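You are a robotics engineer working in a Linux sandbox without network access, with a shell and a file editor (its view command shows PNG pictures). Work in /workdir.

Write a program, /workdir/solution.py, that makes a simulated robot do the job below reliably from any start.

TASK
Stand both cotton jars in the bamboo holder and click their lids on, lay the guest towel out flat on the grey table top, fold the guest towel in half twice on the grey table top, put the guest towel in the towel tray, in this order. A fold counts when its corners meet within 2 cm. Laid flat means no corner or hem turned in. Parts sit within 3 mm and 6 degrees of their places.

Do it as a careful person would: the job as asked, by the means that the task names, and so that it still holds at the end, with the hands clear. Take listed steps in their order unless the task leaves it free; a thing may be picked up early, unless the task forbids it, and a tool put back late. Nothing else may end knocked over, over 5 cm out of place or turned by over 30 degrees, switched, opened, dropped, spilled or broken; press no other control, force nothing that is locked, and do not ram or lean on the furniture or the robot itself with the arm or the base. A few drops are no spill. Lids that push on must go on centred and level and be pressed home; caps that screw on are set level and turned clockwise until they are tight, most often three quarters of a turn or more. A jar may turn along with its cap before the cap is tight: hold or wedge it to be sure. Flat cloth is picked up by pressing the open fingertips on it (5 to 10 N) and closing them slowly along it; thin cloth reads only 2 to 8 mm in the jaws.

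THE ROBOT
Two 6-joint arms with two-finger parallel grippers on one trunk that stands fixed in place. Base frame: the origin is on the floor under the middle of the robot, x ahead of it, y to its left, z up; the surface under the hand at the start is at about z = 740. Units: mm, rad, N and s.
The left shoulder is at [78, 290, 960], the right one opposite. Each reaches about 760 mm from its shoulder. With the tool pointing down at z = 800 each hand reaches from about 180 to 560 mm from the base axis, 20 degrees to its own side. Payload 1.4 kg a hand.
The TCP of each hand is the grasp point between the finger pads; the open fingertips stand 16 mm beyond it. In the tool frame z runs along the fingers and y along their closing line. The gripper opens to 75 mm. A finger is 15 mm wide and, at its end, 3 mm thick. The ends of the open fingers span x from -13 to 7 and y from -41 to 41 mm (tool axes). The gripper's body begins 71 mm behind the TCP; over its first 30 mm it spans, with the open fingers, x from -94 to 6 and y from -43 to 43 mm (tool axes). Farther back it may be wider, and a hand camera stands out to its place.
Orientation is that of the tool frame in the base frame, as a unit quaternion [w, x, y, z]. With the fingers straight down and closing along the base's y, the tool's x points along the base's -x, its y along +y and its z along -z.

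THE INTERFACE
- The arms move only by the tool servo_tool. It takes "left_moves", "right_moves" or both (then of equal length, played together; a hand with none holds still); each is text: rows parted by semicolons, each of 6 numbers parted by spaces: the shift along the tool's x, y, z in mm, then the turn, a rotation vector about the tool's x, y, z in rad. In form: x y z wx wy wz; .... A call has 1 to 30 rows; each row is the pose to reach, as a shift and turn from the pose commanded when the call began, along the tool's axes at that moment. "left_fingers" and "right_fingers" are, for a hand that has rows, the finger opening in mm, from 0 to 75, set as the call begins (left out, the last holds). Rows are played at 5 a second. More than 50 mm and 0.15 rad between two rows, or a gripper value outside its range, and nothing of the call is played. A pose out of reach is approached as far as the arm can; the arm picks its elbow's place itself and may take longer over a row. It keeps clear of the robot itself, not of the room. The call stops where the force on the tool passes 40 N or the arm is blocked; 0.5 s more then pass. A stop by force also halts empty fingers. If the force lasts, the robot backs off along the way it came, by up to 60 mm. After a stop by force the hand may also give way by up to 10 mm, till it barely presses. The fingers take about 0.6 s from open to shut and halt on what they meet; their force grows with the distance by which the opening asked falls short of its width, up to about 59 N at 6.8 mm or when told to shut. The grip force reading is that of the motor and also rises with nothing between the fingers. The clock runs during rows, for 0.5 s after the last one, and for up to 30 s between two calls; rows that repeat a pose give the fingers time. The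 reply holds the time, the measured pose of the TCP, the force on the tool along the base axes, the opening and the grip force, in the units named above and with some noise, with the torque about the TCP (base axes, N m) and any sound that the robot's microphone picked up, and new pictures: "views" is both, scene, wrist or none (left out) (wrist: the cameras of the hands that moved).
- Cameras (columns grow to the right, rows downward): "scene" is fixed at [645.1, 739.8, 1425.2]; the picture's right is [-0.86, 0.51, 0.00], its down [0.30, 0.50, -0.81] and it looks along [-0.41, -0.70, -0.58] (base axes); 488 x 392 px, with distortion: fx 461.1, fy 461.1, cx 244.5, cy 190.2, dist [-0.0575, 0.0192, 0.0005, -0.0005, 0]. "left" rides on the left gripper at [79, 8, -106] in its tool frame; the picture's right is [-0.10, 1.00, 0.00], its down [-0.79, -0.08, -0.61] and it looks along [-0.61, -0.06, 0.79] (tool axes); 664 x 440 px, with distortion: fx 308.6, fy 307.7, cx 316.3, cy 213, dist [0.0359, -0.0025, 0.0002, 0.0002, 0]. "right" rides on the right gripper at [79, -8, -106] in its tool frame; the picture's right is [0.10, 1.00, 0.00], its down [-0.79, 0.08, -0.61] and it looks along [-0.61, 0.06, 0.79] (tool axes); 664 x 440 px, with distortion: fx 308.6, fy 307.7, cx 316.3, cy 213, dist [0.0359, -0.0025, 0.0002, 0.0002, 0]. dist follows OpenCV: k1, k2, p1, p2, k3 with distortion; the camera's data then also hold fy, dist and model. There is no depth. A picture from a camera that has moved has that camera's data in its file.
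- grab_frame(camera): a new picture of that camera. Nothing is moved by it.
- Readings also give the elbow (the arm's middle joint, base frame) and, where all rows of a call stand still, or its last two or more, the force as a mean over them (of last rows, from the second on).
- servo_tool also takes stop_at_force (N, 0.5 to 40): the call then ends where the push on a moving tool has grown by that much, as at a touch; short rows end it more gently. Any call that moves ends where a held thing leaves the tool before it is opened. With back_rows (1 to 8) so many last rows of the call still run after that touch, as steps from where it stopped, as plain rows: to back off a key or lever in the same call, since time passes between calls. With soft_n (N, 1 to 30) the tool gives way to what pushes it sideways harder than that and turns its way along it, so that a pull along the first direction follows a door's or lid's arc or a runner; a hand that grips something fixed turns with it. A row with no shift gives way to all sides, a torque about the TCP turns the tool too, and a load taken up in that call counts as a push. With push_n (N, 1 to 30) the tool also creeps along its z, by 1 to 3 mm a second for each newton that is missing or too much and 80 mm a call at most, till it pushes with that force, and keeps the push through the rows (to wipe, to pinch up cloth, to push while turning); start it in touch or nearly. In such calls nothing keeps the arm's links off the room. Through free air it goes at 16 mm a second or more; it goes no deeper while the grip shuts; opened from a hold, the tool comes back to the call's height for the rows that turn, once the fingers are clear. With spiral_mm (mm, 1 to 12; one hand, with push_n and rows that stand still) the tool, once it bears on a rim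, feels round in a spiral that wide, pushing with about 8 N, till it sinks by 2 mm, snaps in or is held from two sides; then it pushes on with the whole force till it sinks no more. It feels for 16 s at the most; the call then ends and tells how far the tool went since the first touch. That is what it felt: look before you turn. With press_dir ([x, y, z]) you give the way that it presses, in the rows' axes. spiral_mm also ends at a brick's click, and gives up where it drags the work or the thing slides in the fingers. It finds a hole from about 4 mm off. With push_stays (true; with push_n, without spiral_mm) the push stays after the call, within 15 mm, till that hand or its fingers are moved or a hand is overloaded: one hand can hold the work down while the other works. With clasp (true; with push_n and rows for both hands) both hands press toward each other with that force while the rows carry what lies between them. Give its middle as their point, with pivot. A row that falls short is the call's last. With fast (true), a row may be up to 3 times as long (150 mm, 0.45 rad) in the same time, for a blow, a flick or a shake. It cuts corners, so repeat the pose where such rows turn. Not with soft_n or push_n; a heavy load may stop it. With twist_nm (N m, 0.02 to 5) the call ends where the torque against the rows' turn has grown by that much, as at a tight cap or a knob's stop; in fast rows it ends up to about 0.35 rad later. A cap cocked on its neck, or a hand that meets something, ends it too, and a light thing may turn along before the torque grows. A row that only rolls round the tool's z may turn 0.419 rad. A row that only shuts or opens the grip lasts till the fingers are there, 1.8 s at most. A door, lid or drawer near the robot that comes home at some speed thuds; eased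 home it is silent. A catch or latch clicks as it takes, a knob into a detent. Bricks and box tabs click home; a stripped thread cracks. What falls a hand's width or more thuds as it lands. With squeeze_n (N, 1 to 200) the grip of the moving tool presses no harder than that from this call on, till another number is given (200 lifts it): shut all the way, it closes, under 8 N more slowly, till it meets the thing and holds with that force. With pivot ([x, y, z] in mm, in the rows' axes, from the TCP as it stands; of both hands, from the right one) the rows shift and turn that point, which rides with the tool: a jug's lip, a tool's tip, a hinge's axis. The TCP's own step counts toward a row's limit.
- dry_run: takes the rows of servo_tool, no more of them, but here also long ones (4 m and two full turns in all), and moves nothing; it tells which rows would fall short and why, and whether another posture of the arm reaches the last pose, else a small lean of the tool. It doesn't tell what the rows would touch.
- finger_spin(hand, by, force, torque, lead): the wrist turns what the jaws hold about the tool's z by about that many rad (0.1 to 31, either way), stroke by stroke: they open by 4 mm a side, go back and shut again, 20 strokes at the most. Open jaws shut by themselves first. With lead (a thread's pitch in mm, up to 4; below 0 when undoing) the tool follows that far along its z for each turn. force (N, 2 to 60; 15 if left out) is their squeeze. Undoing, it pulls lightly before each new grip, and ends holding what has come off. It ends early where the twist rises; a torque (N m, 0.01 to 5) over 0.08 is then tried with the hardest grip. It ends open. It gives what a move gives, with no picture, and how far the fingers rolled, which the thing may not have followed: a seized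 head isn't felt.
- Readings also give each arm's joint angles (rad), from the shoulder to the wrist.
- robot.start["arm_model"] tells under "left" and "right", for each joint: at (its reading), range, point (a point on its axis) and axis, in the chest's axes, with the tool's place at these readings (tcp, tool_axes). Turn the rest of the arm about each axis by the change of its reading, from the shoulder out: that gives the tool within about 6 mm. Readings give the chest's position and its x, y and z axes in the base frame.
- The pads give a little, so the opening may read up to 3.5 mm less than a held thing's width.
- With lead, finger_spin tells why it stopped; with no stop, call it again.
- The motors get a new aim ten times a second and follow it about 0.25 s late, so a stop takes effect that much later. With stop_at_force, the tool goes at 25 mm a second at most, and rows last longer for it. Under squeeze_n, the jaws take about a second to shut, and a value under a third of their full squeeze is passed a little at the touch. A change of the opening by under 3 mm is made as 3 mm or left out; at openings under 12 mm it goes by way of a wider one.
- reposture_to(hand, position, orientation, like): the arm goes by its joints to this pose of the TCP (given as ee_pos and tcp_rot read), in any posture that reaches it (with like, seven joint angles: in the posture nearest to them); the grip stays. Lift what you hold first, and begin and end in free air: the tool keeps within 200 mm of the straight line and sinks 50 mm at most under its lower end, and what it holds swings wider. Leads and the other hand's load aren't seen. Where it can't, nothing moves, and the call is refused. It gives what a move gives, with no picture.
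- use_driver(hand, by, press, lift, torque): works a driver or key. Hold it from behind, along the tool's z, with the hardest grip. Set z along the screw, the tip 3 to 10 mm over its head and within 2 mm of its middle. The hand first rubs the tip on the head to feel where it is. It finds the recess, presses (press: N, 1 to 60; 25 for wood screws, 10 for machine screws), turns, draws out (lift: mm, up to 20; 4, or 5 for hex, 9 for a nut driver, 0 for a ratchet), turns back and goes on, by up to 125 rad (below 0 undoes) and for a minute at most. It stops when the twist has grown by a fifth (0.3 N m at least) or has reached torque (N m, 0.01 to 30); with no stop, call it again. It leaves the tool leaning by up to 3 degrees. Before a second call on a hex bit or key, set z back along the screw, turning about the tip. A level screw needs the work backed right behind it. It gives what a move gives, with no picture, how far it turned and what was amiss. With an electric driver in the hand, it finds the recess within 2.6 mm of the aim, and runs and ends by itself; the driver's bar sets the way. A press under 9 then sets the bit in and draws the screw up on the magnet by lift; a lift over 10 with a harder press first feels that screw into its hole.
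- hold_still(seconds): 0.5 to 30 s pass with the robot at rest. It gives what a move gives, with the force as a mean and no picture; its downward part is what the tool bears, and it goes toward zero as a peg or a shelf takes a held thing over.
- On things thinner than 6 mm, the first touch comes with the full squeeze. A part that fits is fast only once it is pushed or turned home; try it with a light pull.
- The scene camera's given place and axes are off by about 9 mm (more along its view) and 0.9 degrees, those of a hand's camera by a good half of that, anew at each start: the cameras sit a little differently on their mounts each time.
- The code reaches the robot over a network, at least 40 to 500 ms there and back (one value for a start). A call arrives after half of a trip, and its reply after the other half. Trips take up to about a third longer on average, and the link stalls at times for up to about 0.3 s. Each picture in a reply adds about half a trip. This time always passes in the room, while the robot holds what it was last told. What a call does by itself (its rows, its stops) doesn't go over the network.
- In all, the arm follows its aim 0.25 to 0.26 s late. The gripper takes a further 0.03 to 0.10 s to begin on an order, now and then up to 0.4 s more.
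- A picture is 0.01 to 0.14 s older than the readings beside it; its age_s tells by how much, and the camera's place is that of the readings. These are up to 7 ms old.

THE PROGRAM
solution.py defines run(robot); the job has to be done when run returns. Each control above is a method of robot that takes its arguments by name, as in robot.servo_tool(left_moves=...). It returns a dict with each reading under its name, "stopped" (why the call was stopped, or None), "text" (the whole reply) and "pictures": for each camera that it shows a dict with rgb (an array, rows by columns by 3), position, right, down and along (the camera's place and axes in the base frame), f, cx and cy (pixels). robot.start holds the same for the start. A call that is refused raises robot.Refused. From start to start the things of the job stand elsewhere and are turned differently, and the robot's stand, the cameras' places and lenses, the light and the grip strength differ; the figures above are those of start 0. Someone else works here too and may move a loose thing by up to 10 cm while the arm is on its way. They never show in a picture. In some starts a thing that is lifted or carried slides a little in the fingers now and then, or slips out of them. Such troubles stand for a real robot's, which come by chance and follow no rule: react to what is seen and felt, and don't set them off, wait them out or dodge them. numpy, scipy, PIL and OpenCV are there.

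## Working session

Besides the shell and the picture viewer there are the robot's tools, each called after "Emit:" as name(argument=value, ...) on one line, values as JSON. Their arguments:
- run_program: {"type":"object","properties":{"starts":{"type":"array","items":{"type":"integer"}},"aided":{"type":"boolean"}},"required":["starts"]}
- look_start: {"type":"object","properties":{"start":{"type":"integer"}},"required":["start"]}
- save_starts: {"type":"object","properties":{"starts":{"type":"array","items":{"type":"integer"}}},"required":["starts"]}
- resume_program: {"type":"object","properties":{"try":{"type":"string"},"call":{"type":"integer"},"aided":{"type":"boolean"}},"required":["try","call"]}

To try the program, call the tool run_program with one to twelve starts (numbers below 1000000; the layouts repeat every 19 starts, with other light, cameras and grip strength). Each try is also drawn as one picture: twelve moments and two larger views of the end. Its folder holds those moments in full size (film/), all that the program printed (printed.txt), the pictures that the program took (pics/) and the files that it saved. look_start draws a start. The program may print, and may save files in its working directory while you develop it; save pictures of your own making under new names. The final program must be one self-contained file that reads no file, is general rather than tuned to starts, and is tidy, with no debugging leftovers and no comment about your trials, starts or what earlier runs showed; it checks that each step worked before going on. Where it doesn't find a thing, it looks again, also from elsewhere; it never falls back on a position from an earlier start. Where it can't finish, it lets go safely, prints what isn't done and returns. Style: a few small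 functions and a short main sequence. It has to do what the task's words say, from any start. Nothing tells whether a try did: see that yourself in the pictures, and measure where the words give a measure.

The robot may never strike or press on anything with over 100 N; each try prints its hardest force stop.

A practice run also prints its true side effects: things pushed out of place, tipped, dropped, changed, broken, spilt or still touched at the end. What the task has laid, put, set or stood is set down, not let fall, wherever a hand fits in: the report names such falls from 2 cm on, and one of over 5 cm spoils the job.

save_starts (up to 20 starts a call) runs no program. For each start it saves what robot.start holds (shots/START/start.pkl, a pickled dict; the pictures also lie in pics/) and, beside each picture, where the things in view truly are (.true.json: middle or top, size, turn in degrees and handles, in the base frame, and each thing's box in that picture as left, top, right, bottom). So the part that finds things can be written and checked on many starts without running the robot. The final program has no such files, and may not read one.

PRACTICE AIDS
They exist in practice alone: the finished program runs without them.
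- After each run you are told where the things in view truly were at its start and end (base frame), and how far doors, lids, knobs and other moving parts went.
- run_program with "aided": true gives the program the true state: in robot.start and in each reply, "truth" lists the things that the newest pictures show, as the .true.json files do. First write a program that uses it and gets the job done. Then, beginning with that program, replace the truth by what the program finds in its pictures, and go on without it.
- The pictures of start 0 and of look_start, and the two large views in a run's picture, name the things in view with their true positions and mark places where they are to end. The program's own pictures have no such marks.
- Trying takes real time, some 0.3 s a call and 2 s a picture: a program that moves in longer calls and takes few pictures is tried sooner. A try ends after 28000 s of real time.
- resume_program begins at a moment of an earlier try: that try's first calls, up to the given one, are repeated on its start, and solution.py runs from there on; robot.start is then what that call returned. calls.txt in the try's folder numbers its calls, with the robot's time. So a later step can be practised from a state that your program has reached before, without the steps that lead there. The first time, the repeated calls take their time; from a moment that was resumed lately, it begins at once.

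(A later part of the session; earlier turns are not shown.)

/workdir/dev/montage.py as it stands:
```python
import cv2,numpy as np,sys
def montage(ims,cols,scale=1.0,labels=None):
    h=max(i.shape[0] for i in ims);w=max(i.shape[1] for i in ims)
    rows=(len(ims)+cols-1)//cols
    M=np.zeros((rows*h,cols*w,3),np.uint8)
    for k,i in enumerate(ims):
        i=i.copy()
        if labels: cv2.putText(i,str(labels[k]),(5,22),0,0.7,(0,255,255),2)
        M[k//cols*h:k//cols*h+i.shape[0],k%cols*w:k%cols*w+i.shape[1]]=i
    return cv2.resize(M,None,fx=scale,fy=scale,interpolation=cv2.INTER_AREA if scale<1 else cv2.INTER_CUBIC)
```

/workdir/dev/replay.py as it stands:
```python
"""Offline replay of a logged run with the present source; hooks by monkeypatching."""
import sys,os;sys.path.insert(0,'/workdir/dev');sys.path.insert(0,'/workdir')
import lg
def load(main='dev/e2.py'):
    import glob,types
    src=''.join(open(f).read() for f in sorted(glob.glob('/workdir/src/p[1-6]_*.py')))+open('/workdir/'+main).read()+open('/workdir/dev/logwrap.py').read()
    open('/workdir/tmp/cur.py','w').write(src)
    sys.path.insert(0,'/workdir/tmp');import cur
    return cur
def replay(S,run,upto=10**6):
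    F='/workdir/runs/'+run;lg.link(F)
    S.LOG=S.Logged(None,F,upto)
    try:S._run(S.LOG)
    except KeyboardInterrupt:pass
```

```bash
cd /workdir; python3 tmp/t81.py 102 2>&1 | cut -c1-260; cat tmp/t81.py
```

```text
115 L1 
   [103] ST 
   [103] ST r4(h2) FOLD1 <429 153 f0.93 true [14, 17]> A18 A13 FOLD2 <323 154 f0.82 true 298> 
   [217] ST r7(h2) FOLD1 <431 151 f0.91 true [15, 15]> A16 A3 FOLD2 <217 165 f0.90 true 26> A23 
   [397] ST r3(h2) FOLD1 <429 156 f0.92 true [17, 11]> A11 A18 FOLD2 <327 197 f0.67 true 272> 
   [511] ST r1(h0)
116 L2 
   [76] ST 
   [84] ST r4(h3) FOLD1 <440 153 f0.90 true [12, 10]> A11 A3 JAM 2 stopped  FOLD2 <208 158 f0.94 true 21> A9 A54 
   [188] ST r10(h7) FOLD1 <425 158 f0.90 true [16, 10]> A19 A3 FOLD2 <212 164 f0.90 true 158> A11 A52 
   [410] ST r5(h1)
117 L3 
   [104] ST
118 L4 
   [73] ST 
   [73] ST r7(h3) FOLD1 <427 155 f0.92 true [25, 13]> A26 
   [199] ST r5(h2) FOLD1 <433 157 f0.90 true [11, 18]> A12 A16 JAM 2 stopped  FOLD2 <216 156 f0.94 true 17> A18 
   [346] ST r3(h2) FOLD1 <425 153 f0.95 true [8, 11]> A9 A3 FOLD2 <217 156 f0.97 true 12> A8 A5 berth 0.0 325  TRAY <213 156 f0.95 true 15> A13 A6 SUCCESS
120 L6 
   [80] ST 
   [80] ST r5(h2) FOLD1 <428 156 f0.90 true [4, 23]> A22 
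   [215] ST r8(h3) FOLD1 <428 156 f0.91 true [10, 12]> A12 A11 JAM 2 stopped  FOLD2 <216 154 f0.96 true 11> A12 A4 berth 0.0 325  TRAY <218 152 f0.94 true 13> A16 A9 SUCCESS
122 L8 
   [89] ST 
   [99] ST r3(h1) no fit [False, r1(h1) FOLD1 <424 156 f0.91 true [7, 5]> A8 A6 FOLD2 <214 162 f0.95 true 13> A13 A9 berth -51.6 32 JAM 3 stopped  TRAY <215 155 f0.92 true 22> A21 
   [290] ST r10(h2) FOLD1 <425 154 f0.94 true [6, 13]> A12 A2 FOLD2 <338 182 f0.73 true 281> 
   [573] ST
123 L9 
   [86] ST 
   [94] ST r6(h2) no fit [True,  r2(h2) FOLD1 <440 153 f0.91 true [17, 25]> A26 
   [242] ST r2(h0) STOPPED {'stop r5(h3) FOLD1 <439 156 f0.89 true [12, 23]> A24 
   [371] ST r7(h2) FOLD1 <424 158 f0.88 true [15, 18]> A17 A3 FOLD2 <214 157 f0.95 true 19> A17 
   [557] ST
125 L11 
   [82] ST 
   [90] ST r4(h3) FOLD1 <436 155 f0.91 true [12, 11]> A11 A11 FOLD2 <214 156 f0.94 true 16> A17 
   [192] ST r4(h2) FOLD1 <438 158 f0.88 true [14, 17]> A15 A16 FOLD2 <216 158 f0.95 true 18> A20 
   [365] ST STOPPED {'righ r5(h2) FOLD1 <427 154 f0.93 true [11, 10]> A11 A13 FOLD2 <220 156 f0.93 true 17> A18 
   [544] ST r1(h0)
127 L13 
   [76] ST 
   [84] ST r5(h2) no fit [True,  r2(h2) FOLD1 <436 156 f0.90 true [9, 15]> A15 A2 FOLD2 <218 156 f0.93 true 11> A12 A2 berth 0.0 325  JAM 2 stopped  JAM 4 stopped  TRAY <216 151 f0.95 true 13> A15 A2 SUCCESS
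129 L15 
   [180] ST 
   [188] ST r4(h3) FOLD1 <444 156 f0.88 true [14, 14]> A12 A14 FOLD2 <212 155 f0.95 true 16> A11 A2 berth 0.0 325  TRAY <213 149 f0.95 true 22> A17 
   [336] ST r6(h2) FOLD1 <446 157 f0.88 true [14, 18]> A17 A14 FOLD2 <210 161 f0.93 true 18> A19 
   [512] ST
130 L16 
   [97] ST 
   [105] ST r6(h2) FOLD1 <436 154 f0.91 true [10, 12]> A12 A2 FOLD2 <218 154 f0.94 true 14> A15 A4 berth 0.0 325  TRAY <214 153 f0.96 true 17> A2 
   [310] ST r2(h2) FOLD1 <440 157 f0.88 true [13, 15]> A13 A14 JAM 2 stopped  FOLD2 <212 158 f0.96 true 13> A9 A9 berth 0.0 325  JAM 3 stopped  TRAY <220 163 f0.93 true 25> A19 
   [447] ST r2(h0)
131 L17 
   [76] ST 
   [76] ST r4(h2) FOLD1 <444 156 f0.88 true [18, 18]> A19 A17 FOLD2 <214 158 f0.94 true 23> A22 
   [189] ST STOPPED {'righ r7(h2) FOLD1 <436 155 f0.89 true [13, 16]> A14 A3 JAM 2 stopped  FOLD2 <216 159 f0.96 true 17> A16 A18 berth 0.0 325  JAM 3 stopped  TRAY <218 158 f0.93 true 21> A22 
   [484] ST r2(h0)
import sys,glob,re
for d in sorted(glob.glob('/workdir/runs/%s*'%sys.argv[1])):
    out=[];n=0;hem=0
    for l in open(d+'/dbg.txt'):
        k,_,t=l.partition(' ')
        if t.startswith('ROUND'): n+=1; hem+= 'False' not in t
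        elif t.startswith('station'):
            if n: out.append('r%d(h%d)'%(n,hem)); n=hem=0
            out.append('\n   %s ST'%k)
        elif t.startswith(('FOLD','TRAY','APART','no ','too high','SUCCESS','berth','STOPPED','JAM')):
            if n: out.append('r%d(h%d)'%(n,hem)); n=hem=0
            out.append(('A%.0f'%float(t.split()[1])) if t.startswith('APART') else t.strip()[:14])
            pend=t.startswith(('FOLD','TRAY'))
        elif t.startswith('box') and out and out[-1].startswith(('FOLD','TRAY')):
            m=re.search(r'\[([\d. ]+)\] fill ([\d.]+).*short (\d+) (\d+) long (\d+) (\d+) diag (\d+) (\d+)',t)
            g=m.groups(); tr=list(map(int,g[2:]))
            out.append('<%s f%s true %s>'%(' '.join('%.0f'%float(x) for x in g[0].split()),g[1],tr[:2] if out[-1]=='FOLD1' else max(tr)))
    if n: out.append('r%d(h%d)'%(n,hem))
    s=d.split('start')[-1]
    print(s,'L%d'%(int(s)%19),' '.join(out))
```

```bash
cd /workdir; cat src/p2_motion.py; sed -n 1,364p src/p4_scene.py
```

```text
# ---------------------------------------------------------------- moving

ROW_SHIFT, ROW_TURN = 45.0, 0.13


def rows_between(first, last, step):
    shift = length(last[:3, 3] - first[:3, 3])
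    swing = length(turn_of(first[:3, :3].T @ last[:3, :3]))
    return int(np.ceil(max(1, shift / step, swing / ROW_TURN)))


class Rig:
    """The robot, commanded in true poses."""

    def __init__(self, robot):
        self.robot, self.heard, self.stopped = robot, "", False
        self.arms = (Arm("left"), Arm("right"))
        self.note(robot.start)
        for arm in self.arms:
            arm.order = arm.reading

    def other(self, arm):
        return self.arms[arm is self.arms[0]]

    def note(self, reply):
        self.reply = reply
        self.heard += str(reply.get("heard", ""))
        for arm in self.arms:
            w, x, y, z = reply[arm.name + "_tcp_rot"]
            arm.reading = frame(reply[arm.name + "_ee_pos"], Rotation.from_quat([x, y, z, w]).as_matrix())
            arm.joints = arm.solve(arm.reading)
            arm.opening = reply[arm.name + "_opening"]
            arm.force = np.array(reply[arm.name + "_ft_force"])

    def send(self, rows, fingers=None, touching=False, **options):
        """Play {arm: [pose from the last order, ...]} in one call; tell whether it stopped early."""
        for arm, poses in rows.items():
            options[arm.name + "_moves"] = "; ".join(" ".join("%.4f" % v for v in twist_of(p)) for p in poses)
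            if fingers is not None:
                options[arm.name + "_fingers"] = fingers
        self.note(self.robot.servo_tool(**options))
        self.stopped = bool(self.reply["stopped"]) or any("out of reach" in key for key in self.reply)
        for arm, poses in rows.items():
            # The standing order is not told: after a stop or a push it is the reading, and near it in free air.
            arm.calls = 1 if self.stopped or "push_n" in options else min(arm.calls + 1, 6)
            arm.order = between(arm.reading, arm.order @ poses[-1], 1 if touching and arm.calls > 1 else 1 - 1 / arm.calls)
        return self.stopped

    def play(self, steps, views=None, **options):
        """Play {arm: [pose, ...]}, a row for each pose."""
        count = len(next(iter(steps.values())))
        for begin in range(0, count, 30):
            if views and begin + 30 >= count:
                options["views"] = views
            if self.send({arm: [inverse(arm.order) @ arm.built(pose) for pose in poses[begin:begin + 30]]
                          for arm, poses in steps.items()}, **options):
                break
        return self.stopped

    def move(self, ways, step=ROW_SHIFT, rest=0, **options):
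        """Move in straight lines through {arm: [pose, ...]}, both arms in time, and rest so many rows."""
        steps = {arm: [arm.aim] for arm in ways}
        for index in range(max(len(way) for way in ways.values())):
            goals = {arm: arm.eased(way[min(index, len(way) - 1)]) for arm, way in ways.items()}
            count = max(rows_between(steps[arm][-1], goal, step) for arm, goal in goals.items())
            for arm, goal in goals.items():
                steps[arm] += [between(steps[arm][-1], goal, (k + 1) / count) for k in range(count)]
        return self.play({arm: poses[1:] + poses[-1:] * rest for arm, poses in steps.items()}, **options)

    def stay(self, arms, rows, **options):
        return self.send({arm: [np.eye(4)] * rows for arm in arms}, **options)

    def press(self, arm, force):
        """Push straight down from where the tool rests, slowly up to a force, and ease off again."""
        shares = np.r_[np.linspace(0.1, 1, 10), 1, 1, 0.7, 0.4, 0.15, 0]
        return self.play({arm: [arm.pressing(arm.pose, force * share) for share in shares]})

    def views(self, *arms):
        """Pictures from some hands, once they have come to rest."""
        for _ in range(4):
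            before = [arm.place for arm in arms]
            self.stay(arms, 1, views="wrist")
            if max(length(arm.place - place) for arm, place in zip(arms, before)) < 2.5:
                break
        return [View(arm, self.reply["pictures"][arm.name], self.other(arm).body()) for arm in arms]


# ---------------------------------------------------------------- the things on the table

class Thing:
    """A thing of some kind; its pose has the origin in the middle of its foot. Its seat is its pocket's number."""

    def __init__(self, kind, pose, seat=None):
        self.kind, self.pose, self.seat = kind, pose, seat

    @property
    def place(self):
        return self.pose[:3, 3]

    @property
    def body(self):
        return carry(self.pose, drum(JAR_RADIUS + 2, (0, KINDS[self.kind].height)))


Sighting = namedtuple("Sighting", "arm joints thing fit")
SIGHTING_NOISE = np.array([0.4, 0.4, 0.4, 0.0015, 0.0015, 0.0015])


def adjust(arms, sightings, rounds=8):
    """Fit the arms' errors and the things' places to all sightings; tell each sighting's misfit."""
    things = list(dict.fromkeys(s.thing for s in sightings))
    postures = {id(s.joints): (s.arm, s.joints, s.arm.load(s.joints)) for s in sightings}
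    whiten = np.array([np.linalg.inv(np.linalg.cholesky(np.eye(6) + s.fit.gain * SIGHTING_NOISE**2 @ s.fit.gain.T))
                       for s in sightings])
    count = len(USUAL_ERRORS)
    scale = np.r_[ERROR_SPREAD, 100, 100, 1]
    columns = np.array([np.r_[count * arms.index(s.arm) + np.arange(count),
                              2 * count + 3 * things.index(s.thing) + np.arange(3)] for s in sightings])

    def slide(step):
        return nudge([step[0], step[1], 0, 0, 0, step[2]])

    def misfits(change):
        cameras = {key: inverse(arm.truly(joints, arm.errors + change[:count], load) @ arm.mount)
                   for key, (arm, joints, load) in postures.items()}
        moved = slide(change[count:])
        twists = [twist_of(inverse(s.fit.seen) @ cameras[id(s.joints)] @ s.thing.pose @ moved) for s in sightings]
        raw = [s.fit.gain @ twist - s.fit.offset for s, twist in zip(sightings, twists)]
        return np.einsum("nij,nj->ni", whiten, raw)

    for _ in range(rounds):
        misfit = misfits(0 * scale)
        slopes = np.stack([(misfits(1e-4 * change) - misfit) / 1e-4 for change in np.diag(scale)], -1)
        weight = 1 / np.hypot(1, length(misfit) / max(4, 2 * np.median(length(misfit))))
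        design = np.zeros((len(sightings), 6, 2 * count + 3 * len(things)))
        np.put_along_axis(design, columns[:, None].repeat(6, 1), slopes * weight[:, None, None], 2)
        design = design.reshape(-1, design.shape[2])
        drift = np.r_[np.ravel([(arm.errors - USUAL_ERRORS) / ERROR_SPREAD for arm in arms]), [0] * 3 * len(things)]
        step = -np.linalg.solve(design.T @ design + np.eye(len(drift)),
                                design.T @ (misfit * weight[:, None]).ravel() + drift)
        for arm, change in zip(arms, step[:2 * count].reshape(2, -1)):
            arm.errors = arm.errors + change * ERROR_SPREAD
        for thing, change in zip(things, step[2 * count:].reshape(-1, 3)):
            thing.pose = thing.pose @ slide(change * scale[count:] * [1, 1, len(KINDS[thing.kind].size) - 1])
    return length(misfits(0 * scale))


def convincing(found, shown=0.6, matched=0.6):
    return found is not None and found.shown >= shown and found.matched >= matched


def first_sightings(views, kind):
    """Sightings of a thing that there is one of, each view on its own, before the arms are fitted."""
    finds = []
    for view in views:
        score, pose = spot([view], kind, view.arm.foot, 800)[0]
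        found = fit(view, kind, pose, 10, ROUGHLY) if score > 0.45 else None
        if convincing(found):
            finds.append((view, pose, found))
    if not finds:
        return []
    middle = min((pose for _, pose, _ in finds), key=lambda p: sum(length(p - q)[:2].sum() for _, q, _ in finds))
    thing, sightings = Thing(kind, middle), []
    for view, pose, found in finds:
        if pose[:3, 0] @ middle[:3, 0] < 0:
            found = fit(view, kind, pose @ frame(rotation=about_z(np.pi)), 10, ROUGHLY)
        if found and length(pose[:2, 3] - middle[:2, 3]) < 130 and abs(pose[:3, 0] @ middle[:3, 0]) > 0.9:
            sightings.append(Sighting(view.arm, view.joints, thing, found))
    return sightings


# Where the hands look from at first: degrees inward, distance, height, degrees of tilt and of spin.
SURVEY = [(-70, 200, 985, -5, 0), (-30, 190, 975, -10, 0), (-15, 330, 1120, 35, 100), (0, 190, 975, -10, 0),
          (10, 330, 990, 5, 0), (15, 300, 920, 10, 35), (25, 330, 1120, 35, -100), (38, 330, 1000, 5, 0),
          (48, 210, 975, -10, 0)]
NEEDED = {"table": 1, "holder": 1, "tray": 1, "lid": 2, "green jar": 1, "white jar": 1}
PLATFORM, PLATFORM_HALF = np.array([50, 0, 828]), np.array([118, 437, 33])
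PLATFORM_POINTS = PLATFORM + PLATFORM_HALF * list(itertools.product(np.linspace(-1, 1, 17), np.linspace(-1, 1, 60), (-1, 1)))


def hand_points(opening):
    """Points on the fingers, the gripper's body and the camera, in the tool's frame."""
    finger = np.vstack([FINGER, [[-20, 45, -12], [6, 62, -72], [-45, 55, -72]]]) - [0, (75 - opening) / 2, 0]
    finger = np.vstack([finger, (finger + np.roll(finger, 1, 0)) / 2])
    body = np.array(list(itertools.product((-94, -60, -27, 6), (-43, 0, 43), (-71, -105, -150))))
    camera = np.array(list(itertools.product((40, 65, 93), (-22, 22), (-96, -125))))
    return np.vstack([finger, finger * [1, -1, 1], body, camera])


class Scene:
    """What is known of the things on the table, and moves that keep clear of them."""

    def __init__(self, rig):
        self.rig, self.things, self.sightings, self.barred = rig, [], [], []

    def all(self, *kinds):
        return [thing for thing in self.things if thing.kind in kinds]

    def one(self, kind):
        return self.all(kind)[0]

    def inside_table(self, places):
        return -outside("table", carry(inverse(self.one("table").pose), np.insert(places[..., :2], 2, 0, -1)))

    def stand_gap(self, points):
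        """The least distance of some points from the robot's platform and from the feet of its arms."""
        gaps = [(abs(points - PLATFORM) - PLATFORM_HALF).max(1)]
        gaps += [np.maximum(length((points - arm.foot)[:, :2]) - 66, abs(points[:, 2] - 930) - 80) for arm in self.rig.arms]
        return np.min(gaps)

    def gap(self, points, ignore=()):
        """The least distance of some points from the things and from the robot's stand."""
        gaps = [self.stand_gap(points)]
        for thing in self.things:
            if thing.kind != "table" and thing not in ignore:
                local = carry(inverse(thing.pose), points)
                gaps.append(np.maximum(outside(thing.kind, local), local[:, 2] - KINDS[thing.kind].height).min())
        return min(gaps)

    def free_for(self, thing, pose):
        """Whether a thing has room at a pose; the back of the table, where stores stand, is left alone."""
        table, points = self.one("table"), footprint(Thing(thing.kind, pose))
        back = table.pose[:3, 1] * np.sign(table.pose[:3, 1] @ table.place)
        return (self.inside_table(points).min() > 0 and ((points - table.place) @ back).max() < 180
                and self.gap(points, [thing]) > 15)

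    def with_moved(self, thing, pose):
        """A copy of the scene for planning, with one thing at another pose."""
        scene = copy.copy(self)
        scene.things = [Thing(one.kind, pose) if one is thing else one for one in self.things]
        return scene

    def room(self, arm, pose, opening=None, ignore=()):
        """The least distance of a hand, and of what it holds, from anything.

        The robot keeps its own distance from its stand, and goes by its readings for that.
        """
        points = hand_points(arm.opening if opening is None else opening)
        as_read = self.stand_gap(carry(arm.built(pose), points)) - 2
        if arm.held:
            points = np.vstack([points, carry(arm.held.pose, drum(JAR_RADIUS, (0, 20))[::4])])
        points = carry(pose, points)
        return min(as_read, self.gap(points, ignore), points[:, 2].min() - TABLE)

    def way(self, arm, goal, room=12):
        """The lowest way to a pose that has room, or else the one with most room: up, across and down."""
        start, best = arm.aim, (-np.inf, None)
        room = min(room, max(12, min(self.room(arm, start), self.room(arm, goal)) - 5))
        for level in np.arange(min(start[2, 3], goal[2, 3]), max(start[2, 3], goal[2, 3], 980) + 12, 12):
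            across = [raised(start, level)] + arm.swing(raised(start, level), raised(goal, level))
            halves = [between(a, b, 0.5) for a, b in zip(across, across[1:])]
            least = min(min(self.room(arm, pose), 1000 * arm.slack(pose)) for pose in across[1:-1] + halves)
            if least >= room:
                return across + [goal]
            best = max(best, (least, across), key=by_first)
        return best[1] + [goal]

    def go(self, goals, room=12, **options):
        return self.rig.move({arm: self.way(arm, goal, room) for arm, goal in goals.items()}, **options)

    def look(self, goals, room=40, **options):
        self.go(goals, room, rest=1, **options)
        return self.rig.views(*goals)

    def park(self, *arms):
        goals = {arm: arm.polar(-0.3, 240, 980) for arm in arms}
        goals = {arm: goal for arm, goal in goals.items() if length(arm.place - goal[:3, 3]) > 30}
        if goals:
            self.go(goals, room=40)

    def viewpoint(self, arm, place, distance, swerve=0.0):
        """The steepest pose from which a hand's camera sees a place well clear of the fingers."""
        ahead = arm.mount[:3, 3] + distance * np.array([-0.29, 0, 0.957])
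        for tilt, closer in itertools.product(np.radians(np.arange(-15, 55, 5)), (1, 0.87)):
            rotation = aimed(arm.bearing(place) + swerve, tilt)
            pose = frame(place - rotation @ (ahead * [1, 1, closer]), rotation)
            if arm.slack(pose) > 0.06 and self.room(arm, pose, 75) > 25 and pose[2, 3] > TABLE + 125:
                return pose
        return None

    def view_of(self, arm, place, distance, swerve=0.0):
        """A list with one hand's view of a place, the other being parked; it is empty if that is out of reach."""
        pose = self.viewpoint(arm, place, distance, swerve)
        if pose is None:
            return []
        self.park(self.rig.other(arm))
        return self.look({arm: pose})

    def bare(self, view, thing):
        """A view without what may hide a thing: jars and lids, or the robot's platform."""
        if thing.kind == "holder":
            return view.without([one.body if one.seat is None else carry(thing.pose @ inverse(self.one("holder").pose), one.body)
                                 for one in self.all(*LOOSE)])
        return view if thing.kind == "table" else view.without([PLATFORM_POINTS])

    def sight(self, views, reach):
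        """Fit each thing in each view, from where it is thought to be."""
        sightings = []
        for view, thing in itertools.product(views, [thing for thing in self.all(*NEEDED) if thing.seat is None]):
            found = fit(self.bare(view, thing), thing.kind, thing.pose, reach, ROUGHLY)
            if convincing(found, 0.45 if len(KINDS[thing.kind].size) == 1 else 0.05, 0.5):
                sightings.append(Sighting(view.arm, view.joints, thing, found))
        return sightings

    def discover(self, views, kind):
        """Add the things of a kind that are still missing and that the views bear out."""
        for score, pose in spot(views, kind, (350, 0), 720, count=5):
            thing = Thing(kind, pose)
            if len(self.all(kind)) == NEEDED[kind] or score < (0.2 if kind == "table" else 0.4):
                break
            if kind == "table":
                self.things.append(thing)
            elif self.inside_table(thing.place) > 0 and self.gap(thing.place[None], self.all("towel")) > 10:
                for view in views:
                    found = fit(self.bare(view, thing), kind, pose, 24 if kind == "tray" else 6, ROUGHLY)
                    if convincing(found, 0.35):
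                        self.things.append(Thing(kind, upright(view.camera @ found.seen, TABLE)) if kind == "tray" else thing)
                        break

    def missing(self):
        return [kind for kind, count in NEEDED.items() if len(self.all(kind)) < count]

    def learn(self, views, reach):
        """Look for what is missing, and fit arms and things to the views anew."""
        for kind in self.missing():
            self.discover(views, kind)
        self.sightings = self.sight(views, reach)
        adjust(self.rig.arms, self.sightings, 5)

    def least_seen(self, views):
        """The place on the table, within an arm's reach, of which the views show least."""
        grid = Grid((350, 0), 720, 20)
        seen = np.max([view.from_above(view.clear, grid, TABLE + 50)[1] for view in views], 0)
        near = np.min([length(grid.places - arm.foot[:2]) for arm in self.rig.arms], 0) < 700
        open_top = (self.inside_table(grid.places) > 20) & (abs(grid.places - PLATFORM[:2]) > PLATFORM_HALF[:2] + 20).any(-1)
        lack = cv2.blur(near * open_top * np.maximum(0, 0.6 - seen), (7, 7))
        return at_height(grid.places[np.unravel_index(lack.argmax(), lack.shape)], TABLE + 30)

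    def survey(self):
        """Look round and find the things; each arm sees holder and tray if it can, which ties the two together."""
        arms, views = self.rig.arms, []
        for posts in zip(SURVEY[::-1], SURVEY):
            views += self.look({arm: arm.polar(np.radians(p[0]), p[1], p[2], *np.radians(p[3:]))
                                for arm, p in zip(arms, posts)})
        for arm in arms:
            pictures = [view.picture for view in views if view.arm is arm]
            arm.white = table_white(pictures)
            fit_mount(arm, pictures)
        seen = self.calibrate(views)
        for arm, thing in itertools.product(arms, self.all("holder", "tray")):
            if seen.count((arm, thing.kind)) < 2:
                views += self.view_of(arm, thing.place, 400)
        self.calibrate(views)
        for _ in range(6):
            if self.missing():
                place = self.least_seen(views)
                views += self.view_of(min(arms, key=lambda arm: arm.distance(place)), place, 380)
                self.learn(views, 5)
        if self.missing():
            raise Failed("found no " + " and no ".join(self.missing()))

    def calibrate(self, views):
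        """Fit arms and things to some views, from coarse to fine; tell which arm has seen which landmark well."""
        arms, self.things = self.rig.arms, []
        for arm in arms:
            arm.errors = USUAL_ERRORS.copy()
        rough = first_sightings(views, "holder") + first_sightings(views, "tray")
        if rough:
            adjust(arms, rough)
        self.discover(views, "table")
        if not self.things:
            raise Failed("found no table")
        for reach in (20, 12):
            adjust(arms, rough + self.sight(views, reach), 5)
        for reach in (8, 4):
            self.learn(views, reach)
        grid = Grid((350, 0), 500, 10)
        heap = cv2.blur(evidence(views, "teal", grid, TABLE + 15), (17, 17)) - length(grid.places) / 2000
        self.things.append(Thing("towel", frame(at_height(grid.places.reshape(-1, 2)[heap.argmax()], TABLE))))
        return [(sighting.arm, sighting.thing.kind) for sighting in rough]

    def moved(self, thing, pose):
        """Note a thing's new pose, with what stands on it; the sightings made so far keep the old ones."""
        change = pose @ inverse(thing.pose)
        riders = [other for other in self.things if other.place[2] > thing.place[2] + 1
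                  and outside(thing.kind, carry(inverse(thing.pose), other.place)) < 0]
        for one in [thing] + riders:
            before = copy.copy(one)
            self.sightings = [s._replace(thing=before) if s.thing is one else s for s in self.sightings]
            one.pose = change @ one.pose

    def footings(self, view, thing):
        """The poses that look like a thing's own from a view: a loose one may have dropped onto the holder or a jar."""
        if thing.kind not in LOOSE or thing.seat is not None:
            return [thing.pose]
        holder, ray = self.one("holder"), thing.place + UP * KINDS[thing.kind].height / 2 - view.camera[:3, 3]
        sunk = POCKET_FLOOR + (JAR_HEIGHT - LID_PLUG) * (thing.kind == "lid")
        poses = [shifted(thing.pose, ray * (TABLE + z - thing.place[2]) / ray[2]) for z in (0, HOLDER_TOP, sunk)]
        on_top, in_seat = (carry(inverse(holder.pose), pose[:3, 3]) for pose in poses[1:])
        borne = [True, outside("holder", on_top) < 8, length(abs(in_seat[:2]) - [POCKET_SPACING, 0]) < 10]
        return list(itertools.compress(poses, borne))

    def swings(self, holder):
        """The poses that the holder may have swung to about one of its pockets, as when it is drawn by a jar."""
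        return [holder.pose @ frame([x, 0, 0], about_z(angle)) @ frame([-x, 0, 0])
                for x in (-POCKET_SPACING, POCKET_SPACING) for angle in np.arange(-1.2, 1.25, 0.1)]

    def measure(self, view, thing, shown=0.2, guesses=None):
        """A thing's pose as one view shows it, if it is about where it was, or at one of some poses."""
        best = (0, None)
        for guess in guesses or self.footings(view, thing):
            found = fit(self.bare(view, Thing(thing.kind, guess)), thing.kind, guess, 8)
            if convincing(found, shown, {"white jar": 0.38, "green jar": 0.45}.get(thing.kind, 0.6)):
                pose = upright(view.camera @ found.seen, guess[2, 3])
                best = max(best, (found.matched, frame(pose[:3, 3]) if thing.kind in LOOSE else pose), key=by_first)
        return best[1]

    def refind(self, view, thing, near=None):
        """Measure a thing anew, also if someone has moved it; tell how far off it was (None: not found)."""
        before = thing.place
        pose = self.measure(view, thing)
        if pose is None and thing.kind == "holder":
            pose = self.measure(view, thing, 0.3, self.swings(thing))
        if pose is None:
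            others = [other.place for other in self.all(thing.kind) if other is not thing]
            for score, guess in spot([view], thing.kind, before if near is None else near, 150, before[2], count=2):
                if pose is None and score > 0.3 and all(length(guess[:2, 3] - p[:2]) > 25 for p in others):
                    if guess[:3, 0] @ thing.pose[:3, 0] < 0:
                        guess = guess @ frame(rotation=about_z(np.pi))
                    pose = self.measure(view, Thing(thing.kind, guess, thing.seat), 0.4)
        if pose is None:
            return None
        if length(twist_of(inverse(thing.pose) @ pose) * [1, 1, 1, 0, 0, 80 * (thing.kind == "holder")]) > 4:
            self.moved(thing, pose)
        self.sightings += self.sight([view], 5)
        adjust(self.rig.arms, self.sightings, 2)
        pose = self.measure(view, thing)
        thing.pose = thing.pose if pose is None else pose
        return length(thing.place - before)

    def search(self, thing, also=()):
        """Look for a thing from above, where it was and at other places, from one side after the other."""
        for swerve, place in itertools.product((0, 0.7, -0.7), [thing.place, *also]):
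            place = at_height(place, thing.place[2] + KINDS[thing.kind].height / 2)
            arms = sorted(self.rig.arms, key=lambda arm: (arm.held is not None, arm.distance(place)))
            for view in self.view_of(arms[0], place, 360, swerve) or self.view_of(arms[1], place, 360, swerve):
                if self.refind(view, thing, place) is not None:
                    return view
        raise Failed("the %s is not to be found" % thing.kind)
```

```bash
cd /workdir; cat dev/phase2.py; python3 dev/phase2.py 102 2>&1 | cut -c1-200
```

```text
"""layers' offsets from L1 (u,v) through the drag; F1 pair vectors"""
import sys,glob,re,json,numpy as np
def rel(l): return np.array(json.loads(re.search(r'REL (\[\[.*?\]\])',l).group(1)),float)
F1=[]
for d in sorted(sum([glob.glob('/workdir/runs/%s*'%r) for r in sys.argv[1:]],[])):
    st=None;out='';name=d.split('start')[-1]
    for l in open(d+'/dbg.txt'):
        t=l.split('] ',1)[-1]
        if t.startswith('FOLD1'): st='F1'
        if t.startswith('FOLD2'): st='F2'
        if t.startswith('TRAY'): st='T'
        if t.startswith('ROUND'): st=None
        if t.startswith('CORNER') and st=='F2': ax=np.array(json.loads('[['+t.split('[[')[1]))
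        if t.startswith('lifted'): lifted=' '.join(re.findall(r'tilt \S+ rest \S+ op \S+',t))
        if st=='F2' and t.startswith('JAM'): out+=' JAM'+t.split()[1]
        if st=='F1' and t.startswith('box'):
            P=rel(l);B=np.array(json.loads(re.search(r'box (\[\[.*?\]\])',t).group(1)));left=(B[0]-B[1])/np.linalg.norm(B[0]-B[1]);away=np.array([left[1],-left[0]])
            pr=sorted([(0,1),(2,3)],key=lambda p:-P[p[0],:2]@left);v=[]
            for p in pr:
                lo,hi=sorted(p,key=lambda k:P[k,2]);e=(P[hi]-P[lo])[:2];v+=[e@left,e@away,P[hi,2]]
            F1.append(v);print('F1',name,l.split()[0],np.round(v).astype(int),lifted);st=None
        if st in('F2','T') and t.startswith(('box','leans','swung','down')) and 'REL' in l:
            P=rel(l)
            if st=='F2' and t.startswith('box'): a=P[:,2].argmin();order=[a,a^1,[3,2,1,0][a^1],[3,2,1,0][a]];out='DR %s:%s'%(name,l.split()[0])
            if st=='T': print(out);st=None;continue
            Q=P[order];Q=-(Q-Q[0])[1:,:2]@ax.T
            out+=' | %s %s'%(t[:4],str(Q.round().astype(int).tolist()).replace(' ','').replace('],[',' ')[2:-2])
            if t.startswith('leans'): out+=' '+lifted
F1=np.array(F1);print(F1.mean(0).round(1),F1.std(0).round(1))
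F1 115 [191] [ 10 -10  12  16   6   9] tilt 5 rest 2 op 2.3 tilt 5 rest 1 op 2.7
F1 115 [368] [14 -4 12 13  6 12] tilt 5 rest 2 op 3.5 tilt 5 rest 0 op 2.3
F1 115 [485] [15 -8  8 11  3 13] tilt 5 rest 2 op 6.2 tilt 5 rest -0 op 2.3
F1 116 [156] [10 -4 10 11  4 11] tilt 5 rest 3 op 2.5 tilt 5 rest 5 op 3.4
F1 116 [379] [10  0 11 16  1 16] tilt 5 rest 2 op 2.5 tilt 5 rest 4 op 2.5
F1 118 [196] [12 -4 11 16 19 10] tilt 5 rest 2 op 2.8 tilt 5 rest 5 op 2.5
F1 118 [316] [ 12 -13   8   8   8  15] tilt 5 rest 1 op 3.0 tilt 5 rest 5 op 2.5
F1 118 [429] [11 -1 11  6  4 14] tilt 5 rest 2 op 2.8 tilt 5 rest 5 op 2.5
DR 118:[455] | box  9,-2 7,3 -3,-2 | lean 9,-2 7,3 -5,-1 tilt 13 rest 3 op 8.3 | swun 6,-4 4,2 -8,1 | down 6,-5 4,1 -9,0
F1 120 [212] [ 2 -3 12 22  9 17] tilt 5 rest 2 op 2.7 tilt 5 rest 0 op 2.5
F1 120 [407] [ 8 -6 10 12  3 15] tilt 5 rest 2 op 2.5 tilt 5 rest 0 op 2.7
DR 120:[433] | box  7,-7 9,-6 -1,-11 | lean 7,-7 8,-7 -5,-11 tilt 13 rest 0 op 8.8 | swun 6,-7 8,-9 -5,-10 | down 6,-7 8,-10 -6,-10
F1 122 [217] [ 4 -2 12  7  3 13] tilt 5 rest 1 op 2.6 tilt 5 rest -0 op 2.6
DR 122:[241] | box  5,-2 6,4 -5,-3 JAM3 | lean 5,-2 5,4 -9,-2 tilt 15 rest 0 op 8.1 | swun 3,1 0,3 -11,-11 | down 4,1 0,3 -13,-14
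F1 122 [548] [ 6 -3  9 13  2 11] tilt 5 rest 1 op 2.6 tilt 5 rest -0 op 2.6
F1 123 [239] [15 -7  8 21 14 18] tilt 5 rest 2 op 3.4 tilt 5 rest 2 op 2.6
F1 123 [368] [10 -5 10 19 14 18] tilt 5 rest 1 op 2.6 tilt 5 rest 2 op 2.3
F1 123 [528] [ 8 13  9 17  6 18] tilt 5 rest 2 op 2.6 tilt 5 rest 1 op 2.3
F1 125 [163] [10 -5  9 12  2 16] tilt 5 rest 2 op 2.5 tilt 5 rest 3 op 2.7
F1 125 [336] [12 -8  9 17  4 17] tilt 5 rest 2 op 2.5 tilt 5 rest 2 op 2.5
F1 125 [515] [ 9 -5 12 11  1 14] tilt 5 rest 3 op 2.5 tilt 5 rest 3 op 2.5
F1 127 [201] [ 9 -3 10 15  3 17] tilt 5 rest 1 op 2.6 tilt 5 rest 2 op 2.6
DR 127:[227] | box  8,-4 7,-4 -2,-8 JAM2 JAM4 | lean 9,-4 8,-3 -2,-8 tilt 13 rest 1 op 8.6 | swun 7,-4 7,-5 -5,-5 | down 7,-4 7,-5 -5,-6
F1 129 [257] [11 -8  9 13  5 16] tilt 5 rest 3 op 2.6 tilt 5 rest 2 op 2.6
DR 129:[283] | box  10,-6 6,-2 -6,-7 | lean 10,-7 6,-3 -8,-7 tilt 13 rest 1 op 7.2 | swun 6,-6 4,-3 -16,-4 | down 5,-6 3,-3 -17,-4
F1 129 [483] [12 -8  8 16  9 13] tilt 5 rest 2 op 2.6 tilt 5 rest 1 op 2.5
F1 130 [236] [10 -2  9 12  3 14] tilt 5 rest 1 op 2.6 tilt 5 rest 3 op 2.6
DR 130:[262] | box  9,-4 7,-3 -4,-9 | lean 9,-4 6,-3 -7,-8 tilt 13 rest 2 op 8.5 | swun 6,-8 4,-7 -9,-7 | down 6,-8 4,-7 -11,-7
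F1 130 [369] [  9 -10   9  14   4  13] tilt 5 rest 1 op 2.6 tilt 5 rest 3 op 2.5
DR 130:[399] | box  7,-11 9,0 -2,-2 JAM3 | lean 8,-11 8,0 -7,2 tilt 13 rest 2 op 8.0 | swun 6,-9 5,2 -15,6 | down 6,-8 5,2 -15,6
F1 131 [160] [ 13 -12  11  16   9  16] tilt 5 rest 3 op 2.4 tilt 5 rest 2 op 2.4
F1 131 [413] [13 -2 11 16  5 14] tilt 5 rest 3 op 3.3 tilt 5 rest 2 op 2.4
DR 131:[440] | box  12,-2 14,6 -2,-1 JAM3 | lean 11,-2 11,7 -5,0 tilt 13 rest 1 op 7.8 | swun 6,0 7,8 -12,6 | down 6,0 7,8 -13,6
[10.2 -4.8 10.  14.   5.8 14.4] [3.1 4.9 1.4 3.8 4.4 2.5]
```

```bash
cd /workdir; cat dev/f2.py; python3 dev/f2.py 102 2>&1 | cut -c1-220; cat tmp/t53.py
```

```text
import sys,glob,re,json,numpy as np
def rel(l): return np.array(json.loads(re.search(r'REL (\[\[.*?\]\])',l).group(1)),float)
for d in sorted(sum([glob.glob('/workdir/runs/%s*'%r) for r in sys.argv[1:]],[])):
    st=None;name=d.split('start')[-1]
    for l in open(d+'/dbg.txt'):
        t=l.split('] ',1)[-1]
        if t.startswith('FOLD1'): st='F1'
        if t.startswith('FOLD2'): st='F2'
        if t.startswith(('ROUND','station')): st=None
        if t.startswith('CORNER') and st=='F2': ax=np.array(json.loads('[['+t.split('[[')[1]))
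        if st=='mid':
            if t.startswith('aim'): out+=' aim '+re.search(r'\[.*?\]',t).group(0)
            if t.startswith('lifted'): out+=' '+' '.join(t.split()[1:8])
            if t.startswith('JAM'): out+=' JAM'
            if t.startswith('over'): out+=' end %s lean %s'%(t.split()[1],t.split()[-1])
            if t.startswith('again'): out+=' '+re.findall(r'\[.*?\]|False',t)[-1].replace('  ',' ')
        if st=='F1' and t.startswith('box'):
            P=rel(l);B=np.array(json.loads(re.search(r'box (\[\[.*?\]\])',t).group(1)));left=(B[0]-B[1])/np.linalg.norm(B[0]-B[1]);away=np.array([left[1],-left[0]])
            pr=sorted([(0,1),(2,3)],key=lambda p:-P[p[0],:2]@left);v=[];order=[]
            for p in pr:
                lo,hi=sorted(p,key=lambda k:P[k,2]);e=(P[hi]-P[lo])[:2];v+=[e@left,e@away];order+=[lo,hi]
            order=[order[k] for k in (0,1,3,2)]
            out='%s:%s %s'%(name,l.split()[0],np.round(v).astype(int));st='mid'
        if st=='F2' and t.startswith('box'):
            Q=rel(l)[order];Q=-(Q-Q[0])[1:,:2]@ax.T
            print(out,'->',str(Q.round().astype(int).tolist()).replace(' ','').replace('],[',' ')[2:-2]);st=None
115:[191] [ 10 -10  16   6] aim [ 3.5 -1.5] right tilt 11 rest -0 op 3.5 [-0.  2.9] [-0.  0.4] [-0.  0.7] end 2.7 lean 6 -> 6,-10 -59,-12 -269,-125
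115:[368] [14 -4 13  6] aim [4.2 0.8] right tilt 9 rest 0 op 3.9 [-19.  -5.9] [-13.5  0.7] [ 0.9 -0.3] end 3.5 lean 1 -> 10,0 -9,7 -15,1
115:[485] [15 -8 11  3] aim [1.9 0.3] right tilt 11 rest 0 op 3.1 [0. 0.6] [-0. -0.3] [-0.  1.1] end 2.3 lean 6 -> 7,-7 -55,-13 -265,4
116:[156] [10 -4 11  4] aim [ 4.4 15.7] JAM right tilt 9 rest 3 op 4.2 [-26.1 -2.1] [-0.3 1.8] [-1.6 0.7] end 3.9 lean 5 -> 9,-4 -12,-5 4,-13
116:[379] [10  0 16  1] aim [ 4.5 -2. ] right tilt 9 rest 3 op 2.5 [-31.  -7.4] [-0.4 0.9] [-0.7 0.4] end 2.5 lean 11 -> 10,-1 -125,-82 3,6
118:[316] [ 12 -13   8   8] aim [3.8 5.1] JAM right tilt 9 rest 3 op 4.4 [-32.3 -4.9] [-0.  1.9] [0.4 0.5] end 4.4 lean 1 -> 12,-12 10,-1 -5,-8
118:[429] [11 -1  6  4] aim [ 3.2 -1.1] right tilt 9 rest 3 op 4.1 [-48.7 -3.1] [0.9 0.9] [-0.9 0.9] end 3.9 lean 5 -> 9,-2 7,3 -3,-2
120:[407] [ 8 -6 12  3] aim [-0.6  8. ] JAM right tilt 20 rest 1 op 3.4 [-35.  2.] [-1.7 -0.3] False end 3.4 lean 36 -> 7,-7 9,-6 -1,-11
122:[217] [ 4 -2  7  3] aim [-1.1  4.6] right tilt 15 rest -0 op 4.1 [-0. -1.4] [-36.2 -2.1] [-0.5 0.2] end 4.1 lean 12 -> 5,-2 6,4 -5,-3
122:[548] [ 6 -3 13  2] aim [ 3.9 -0.1] right tilt 11 rest 0 op 3.8 [-0. -5.2] [ 0. -0.9] [-0.  0.7] end 2.6 lean 6 -> 5,-1 -61,-5 -276,11
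123:[528] [ 8 13 17  6] aim [ 3. -0.] right tilt 11 rest 1 op 4.2 [-41.9 -10. ] [-2. 2.] [ 0.1 -1.3] end 3.1 lean 30 -> 9,12 10,16 -7,11
125:[163] [10 -5 12  2] aim [1.2 4. ] right tilt 20 rest 2 op 2.9 False [-19.8 -0. ] [-1.4 1.9] end 2.9 lean 29 -> 10,-7 12,-3 -4,-7
125:[336] [12 -8 17  4] aim [1.1 7.6] right tilt 20 rest 2 op 3.8 [-19.8 -6. ] [-2.5 0. ] [0.1 4. ] end 3.6 lean 29 -> 11,-9 9,-2 -7,-9
125:[515] [ 9 -5 11  1] aim [2.7 3.1] right tilt 15 rest 1 op 3.8 [-27.7  0. ] False [-0.3 4.8] end 3.1 lean 30 -> 9,-6 14,-7 -2,-12
127:[201] [ 9 -3 15  3] aim [1.7 6. ] right tilt 11 rest 1 op 3.6 [-23.6 -2.1] [-1.5 1.5] [0.5 1.3] end 3.3 lean 6 -> 8,-4 7,-4 -2,-8
129:[257] [11 -8 13  5] aim [1.2 9.9] right tilt 15 rest 1 op 3.6 [-16.9 -6.1] [-1.4 0.7] [0.5 0.6] end 3.6 lean 17 -> 10,-6 6,-2 -6,-7
129:[483] [12 -8 16  9] aim [ 1.1 12. ] right tilt 15 rest 1 op 3.8 [-12.1 -3.7] False [-0.9 2.1] end 3.8 lean 17 -> 11,-7 7,2 -6,-11
130:[236] [10 -2 12  3] aim [0.9 4.5] right tilt 15 rest 3 op 3.4 [-29.5 -1.9] [-1.4 1.5] [0.6 1.4] end 3.2 lean 24 -> 9,-4 7,-3 -4,-9
130:[369] [  9 -10  14   4] aim [1.4 8. ] JAM right tilt 15 rest 2 op 3.9 [-21.9 -6.2] [-0.7 -0.4] [ 0.6 -0.3] end 3.9 lean 23 -> 7,-11 9,0 -2,-2
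131:[160] [ 13 -12  16   9] aim [ 0.6 10.7] right tilt 15 rest 1 op 3.0 [-10.8 -10.2] [0.3 1.5] [-1.5 1.8] end 3.0 lean 23 -> 13,-10 15,0 -6,-10
131:[413] [13 -2 16  5] aim [3.6 6.1] JAM right tilt 15 rest 1 op 3.6 [-26.2 -6.1] [-0.3 0.4] [0.4 0.4] end 3.3 lean 29 -> 12,-2 14,6 -2,-1
import sys;sys.path.insert(0,'/workdir/tmp');from t13 import *
ims=[];S.NEWS=lambda:'';S.DBG=lambda*a:a[0] in('berth','slide','not back') and a[1]!='holder' and print(*[round(x) if isinstance(x,float) else x for x in a],end=' ')
class Stop(Exception):pass
for s in range(19):
    sc,tw=layout(s);t0=time.time();print(s,end=' ');rig=sc.rig
    im=np.full((300,400,3),255,np.uint8);px=lambda p:np.stack([200-np.asarray(p)[...,1]/4,260-np.asarray(p)[...,0]/4],-1).round().astype(np.int32)
    def draw(col):
      for t in sc.things:
        z=S.KINDS[t.kind].size
        if len(z)==2: cv2.polylines(im,[px(S.carry(t.pose,np.array([[1,1,0],[1,-1,0],[-1,-1,0],[-1,1,0]])*[z[0]/2,z[1]/2,0]))],True,col)
    draw((190,190,190))
    def move(ways,*a,**k):
        for arm,w in ways.items(): arm.joints=arm.to_joints(w[-1]);arm.order=arm.built(w[-1])
        return False
    rig.move=move;rig.stay=lambda*a,**k:False;sc.search=lambda*a:None;sc.park=lambda*a:None;sc.go=lambda g,**k:move({a:[p] for a,p in g.items()})
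    heap=S.Thing('towel',S.frame([*tw[:,:2].mean(0),740]));sc.things.append(heap);homes={t:t.pose for t in sc.all('tray','holder')}
    cv2.rectangle(im,px([168,437]).tolist(),px([-68,-437]).tolist(),(150,150,150))
    try:
        S.make_room(sc);draw((0,0,0));sc.things.remove(heap)
        st=S.find_station(sc);F=S.station_points(st,np.array([1,-1,1,-1])*206,np.array([1,1,-1,-1])*145);cv2.polylines(im,[px(F[[0,1,3,2]])],True,(160,160,0),2)
        P=S.plan_second_fold(sc,F[2:]+190*st.away);print('f2',P.arm.name,'tilt %.0f'%np.degrees(P.grip.tilt),end=' ')
        C=S.OpenCorner(P.goal,np.array([-P.grip.inward,S.unit(P.grip.aside)]));tray=sc.one('tray');stand=tray.pose
        cv2.polylines(im,[px(C.place+np.array([[0,0],[212,0],[212,152],[0,152]])@C.axes)],True,(160,160,0),1)
        S.slide_to(sc,tray,S.plan_berth(sc,C),20);draw((0,0,255))
        M=S.plan_drag(sc,C);print('lift %.0f'%np.degrees(M.grip.tilt),[int(np.degrees(np.arcsin(p[2,1]))) for p in M.goal],end=' ')
        print(S.slide_to(sc,tray,stand,28),end=' ')
        S.put_back(sc,homes)
    except S.Failed as e:print(e,end='')
    print('%.1fs'%(time.time()-t0));ims.append(im)
cv2.imwrite('tmp/v.png',montage(ims,5,0.8,[str(i) for i in range(19)]))
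```

```bash
cd /workdir; ls -ld --time-style=full-iso runs/09[0-9]* runs/10[01]* | awk '{print $7, $9}' | cut -c1-8,19- | tail -45 | column -c 200; cat dev/e48.py; for d in runs/09[1-8]*; do echo $d $(tail -1 $d/printed.txt); done | tail -14
```

```text
def run(robot):
    rig, scene = restore('090_start80')
    away = np.array([1., 0])
    homes = {thing: thing.pose for thing in scene.all("tray", "holder")}
    strip = np.array([[477.0, 66.0], [468.0, -363.0], [321.0, 69.0], [312.0, -359.0]])
    fold_again(scene, strip[:2])
    corner, good = check_packet(scene, see_towel(scene, strip.mean(0), 12), left_of(away), 18)
    print(good)
    print(put_away(scene, corner)[1])
    put_back(scene, homes)
    scene.park(*rig.arms)
runs/091_start80 calls 27 clock 487.6 real 116
runs/092_start80 calls 28 clock 485.4 real 119
runs/093_start80 calls 27 clock 478.9 real 112
runs/094_start80 calls 28 clock 476.2 real 117
runs/095_start80 calls 28 clock 479.4 real 129
runs/096_start80 calls 49 clock 524.3 real 229
runs/097_start80 calls 49 clock 524.7 real 224
runs/098_start80 calls 47 clock 521.0 real 234bash: column: command not found
```

```bash
cd /workdir; cat tmp/t80.py; cat tmp/t13.py | head -50; grep -v "^\[.*\] seen" runs/102_start117/dbg.txt | tail -12 | cut -c1-220; cat runs/102_start117/printed.txt; grep -n "slid" runs/102_start116/dbg.txt | cut -c1-160
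```

```text
import sys,os,shutil,traceback,time;sys.path.insert(0,'/workdir/dev')
import replay
S=replay.load('dev/e49.py')
run=sys.argv[1]; d='/workdir/tmp/rp_'+run
shutil.rmtree(d,ignore_errors=True);os.mkdir(d);os.chdir(d)
t=time.time()
try: replay.replay(S,run,int(sys.argv[2]))
except Exception: traceback.print_exc()
print(len(S.LOG.log), time.time()-t)
os.system('cut -c1-150 dbg.txt | tail -12')
import sys,json,glob,pickle,time;sys.path.insert(0,'/workdir/dev')
import replay,numpy as np,cv2
S=replay.load();S.DBG=lambda*a:print(*a,end=' ')
from montage import montage
NAME={'bamboo holder':'holder','towel tray':'tray','grey table top':'table'}
def layout(s):
    T={}
    for f in glob.glob(f'/workdir/shots/{s}/pics/*.true.json')+glob.glob(f'/workdir/shots/{s+19}/pics/*.true.json'):
        for t in json.load(open(f))['things']:
            c=t.get('centre',t.get('top'))
            if t['name'] in NAME: T[NAME[t['name']]]=S.Thing(NAME[t['name']],S.frame([c[0],c[1],740],S.about_z(np.radians(t['yaw']))))
            if t['name']=='guest towel':tw=np.array(t['own_corners'])
    class R: start=pickle.load(open(f'/workdir/shots/{s}/start.pkl','rb'))
    sc=S.Scene(S.Rig(R));sc.things=list(T.values())
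    if not sc.all('tray'): sc.things.append(S.Thing('tray',sc.one('table').pose@S.frame([375,-150,0])))
    far=max(S.pockets(sc),key=lambda p:S.reach_to(sc,p));a=min(sc.rig.arms,key=lambda a:a.distance(far))
    if a.distance(far)>665: sc.one('holder').pose=S.shifted(sc.one('holder').pose,S.at_height(-S.toward(a.bearing(far))*(a.distance(far)-655),0))
    for p in S.pockets(sc): sc.things+=[S.Thing('green jar',S.frame(p)),S.Thing('lid',S.frame(p+[0,0,64]))]
    return sc,tw
if __name__=='__main__':
  ims=[]
  for s in range(19):
    sc,tw=layout(s);t0=time.time();print(s,end=' ')
    im=np.full((300,400,3),255,np.uint8);px=lambda p:np.stack([200-np.asarray(p)[...,1]/4,260-np.asarray(p)[...,0]/4],-1).round().astype(np.int32)
    for t in sc.things:
        z=S.KINDS[t.kind].size
        if len(z)==2: cv2.polylines(im,[px(S.carry(t.pose,np.array([[1,1,0],[1,-1,0],[-1,-1,0],[-1,1,0]])*[z[0]/2,z[1]/2,0]))],True,(0,0,0))
    cv2.rectangle(im,px([168,437]).tolist(),px([-68,-437]).tolist(),(150,150,150))
    for a in sc.rig.arms: cv2.circle(im,px(a.foot).tolist(),660//4,(255,200,200))
    for k,p in enumerate(tw):cv2.circle(im,px(p).tolist(),2,(0,0,255) if k==2 else (0,160,0),-1)
    try:
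        st=S.find_station(sc);cv2.polylines(im,[px(S.station_points(st,np.array([1,1,-1,-1])*210,np.array([1,-1,-1,1])*150))],True,(160,160,0),2)
    except S.Failed as e:print(e,end='')
    print('%.1fs'%(time.time()-t0));ims.append(im)
  cv2.imwrite('tmp/v.png',montage(ims,5,0.8,[str(i) for i in range(19)]))
[87] support green jar 1.7 [ 477.3 -150.8  748. ]
[89] down True [-0.1 -4.1  5. ] [-2.3 -0.3  2.8]
[90] held lid [-0.7  0.   0.1] [ 2.6 -2.9  7.4] 0.72
[91] spiral [-3.3  1.5  2.7] [-4.9 -4.5  7.9] {'the right tool went since the first touch': [-3.0, 2.3, -0.3]}
[92] down False [-1.5 -0.5 -0. ] [-5.  -2.4 12.3]
[95] holder 0.7
[95] confirm [ 0.4 -0.1  0. ]
[95] slide tray [-77.9 -54.4   0. ] right 0.0
[104] slid [4.2 1.7 0.6] 
[104] station -5.6 [ 460. -220.] 10.0
[110] slide tray [72.9 51.5 -0.7] right 0.0
[118] slid [-2.2 -3.6  0.3] 
Not done: the towel (there is no room on the table to lay the towel out).
calls 120 clock 362.3 real 854
40:[76] slide holder [72.9 60.9  0. ] left 0.0
41:[84] slid [ -6.3 -18.2 -20.5] 
275:[531] slide holder [-47.6 -61.5  20.6] left 0.0
276:[539] slid [  6.1  -4.  -16.3] 
277:[539] slide holder [-7.   2.1 16.3] left 0.0
278:[547] slid [  5.4  -5.2 -17.3] 
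279:[547] slide holder [-6.8  3.4 17.3] left 0.0
280:[555] slid [  5.2  -5.6 -17.5] 
281:[555] slide holder [-6.6  3.8 17.5] left 0.0
282:[563] slid [  3.8  -7.5 -17.7] 
```

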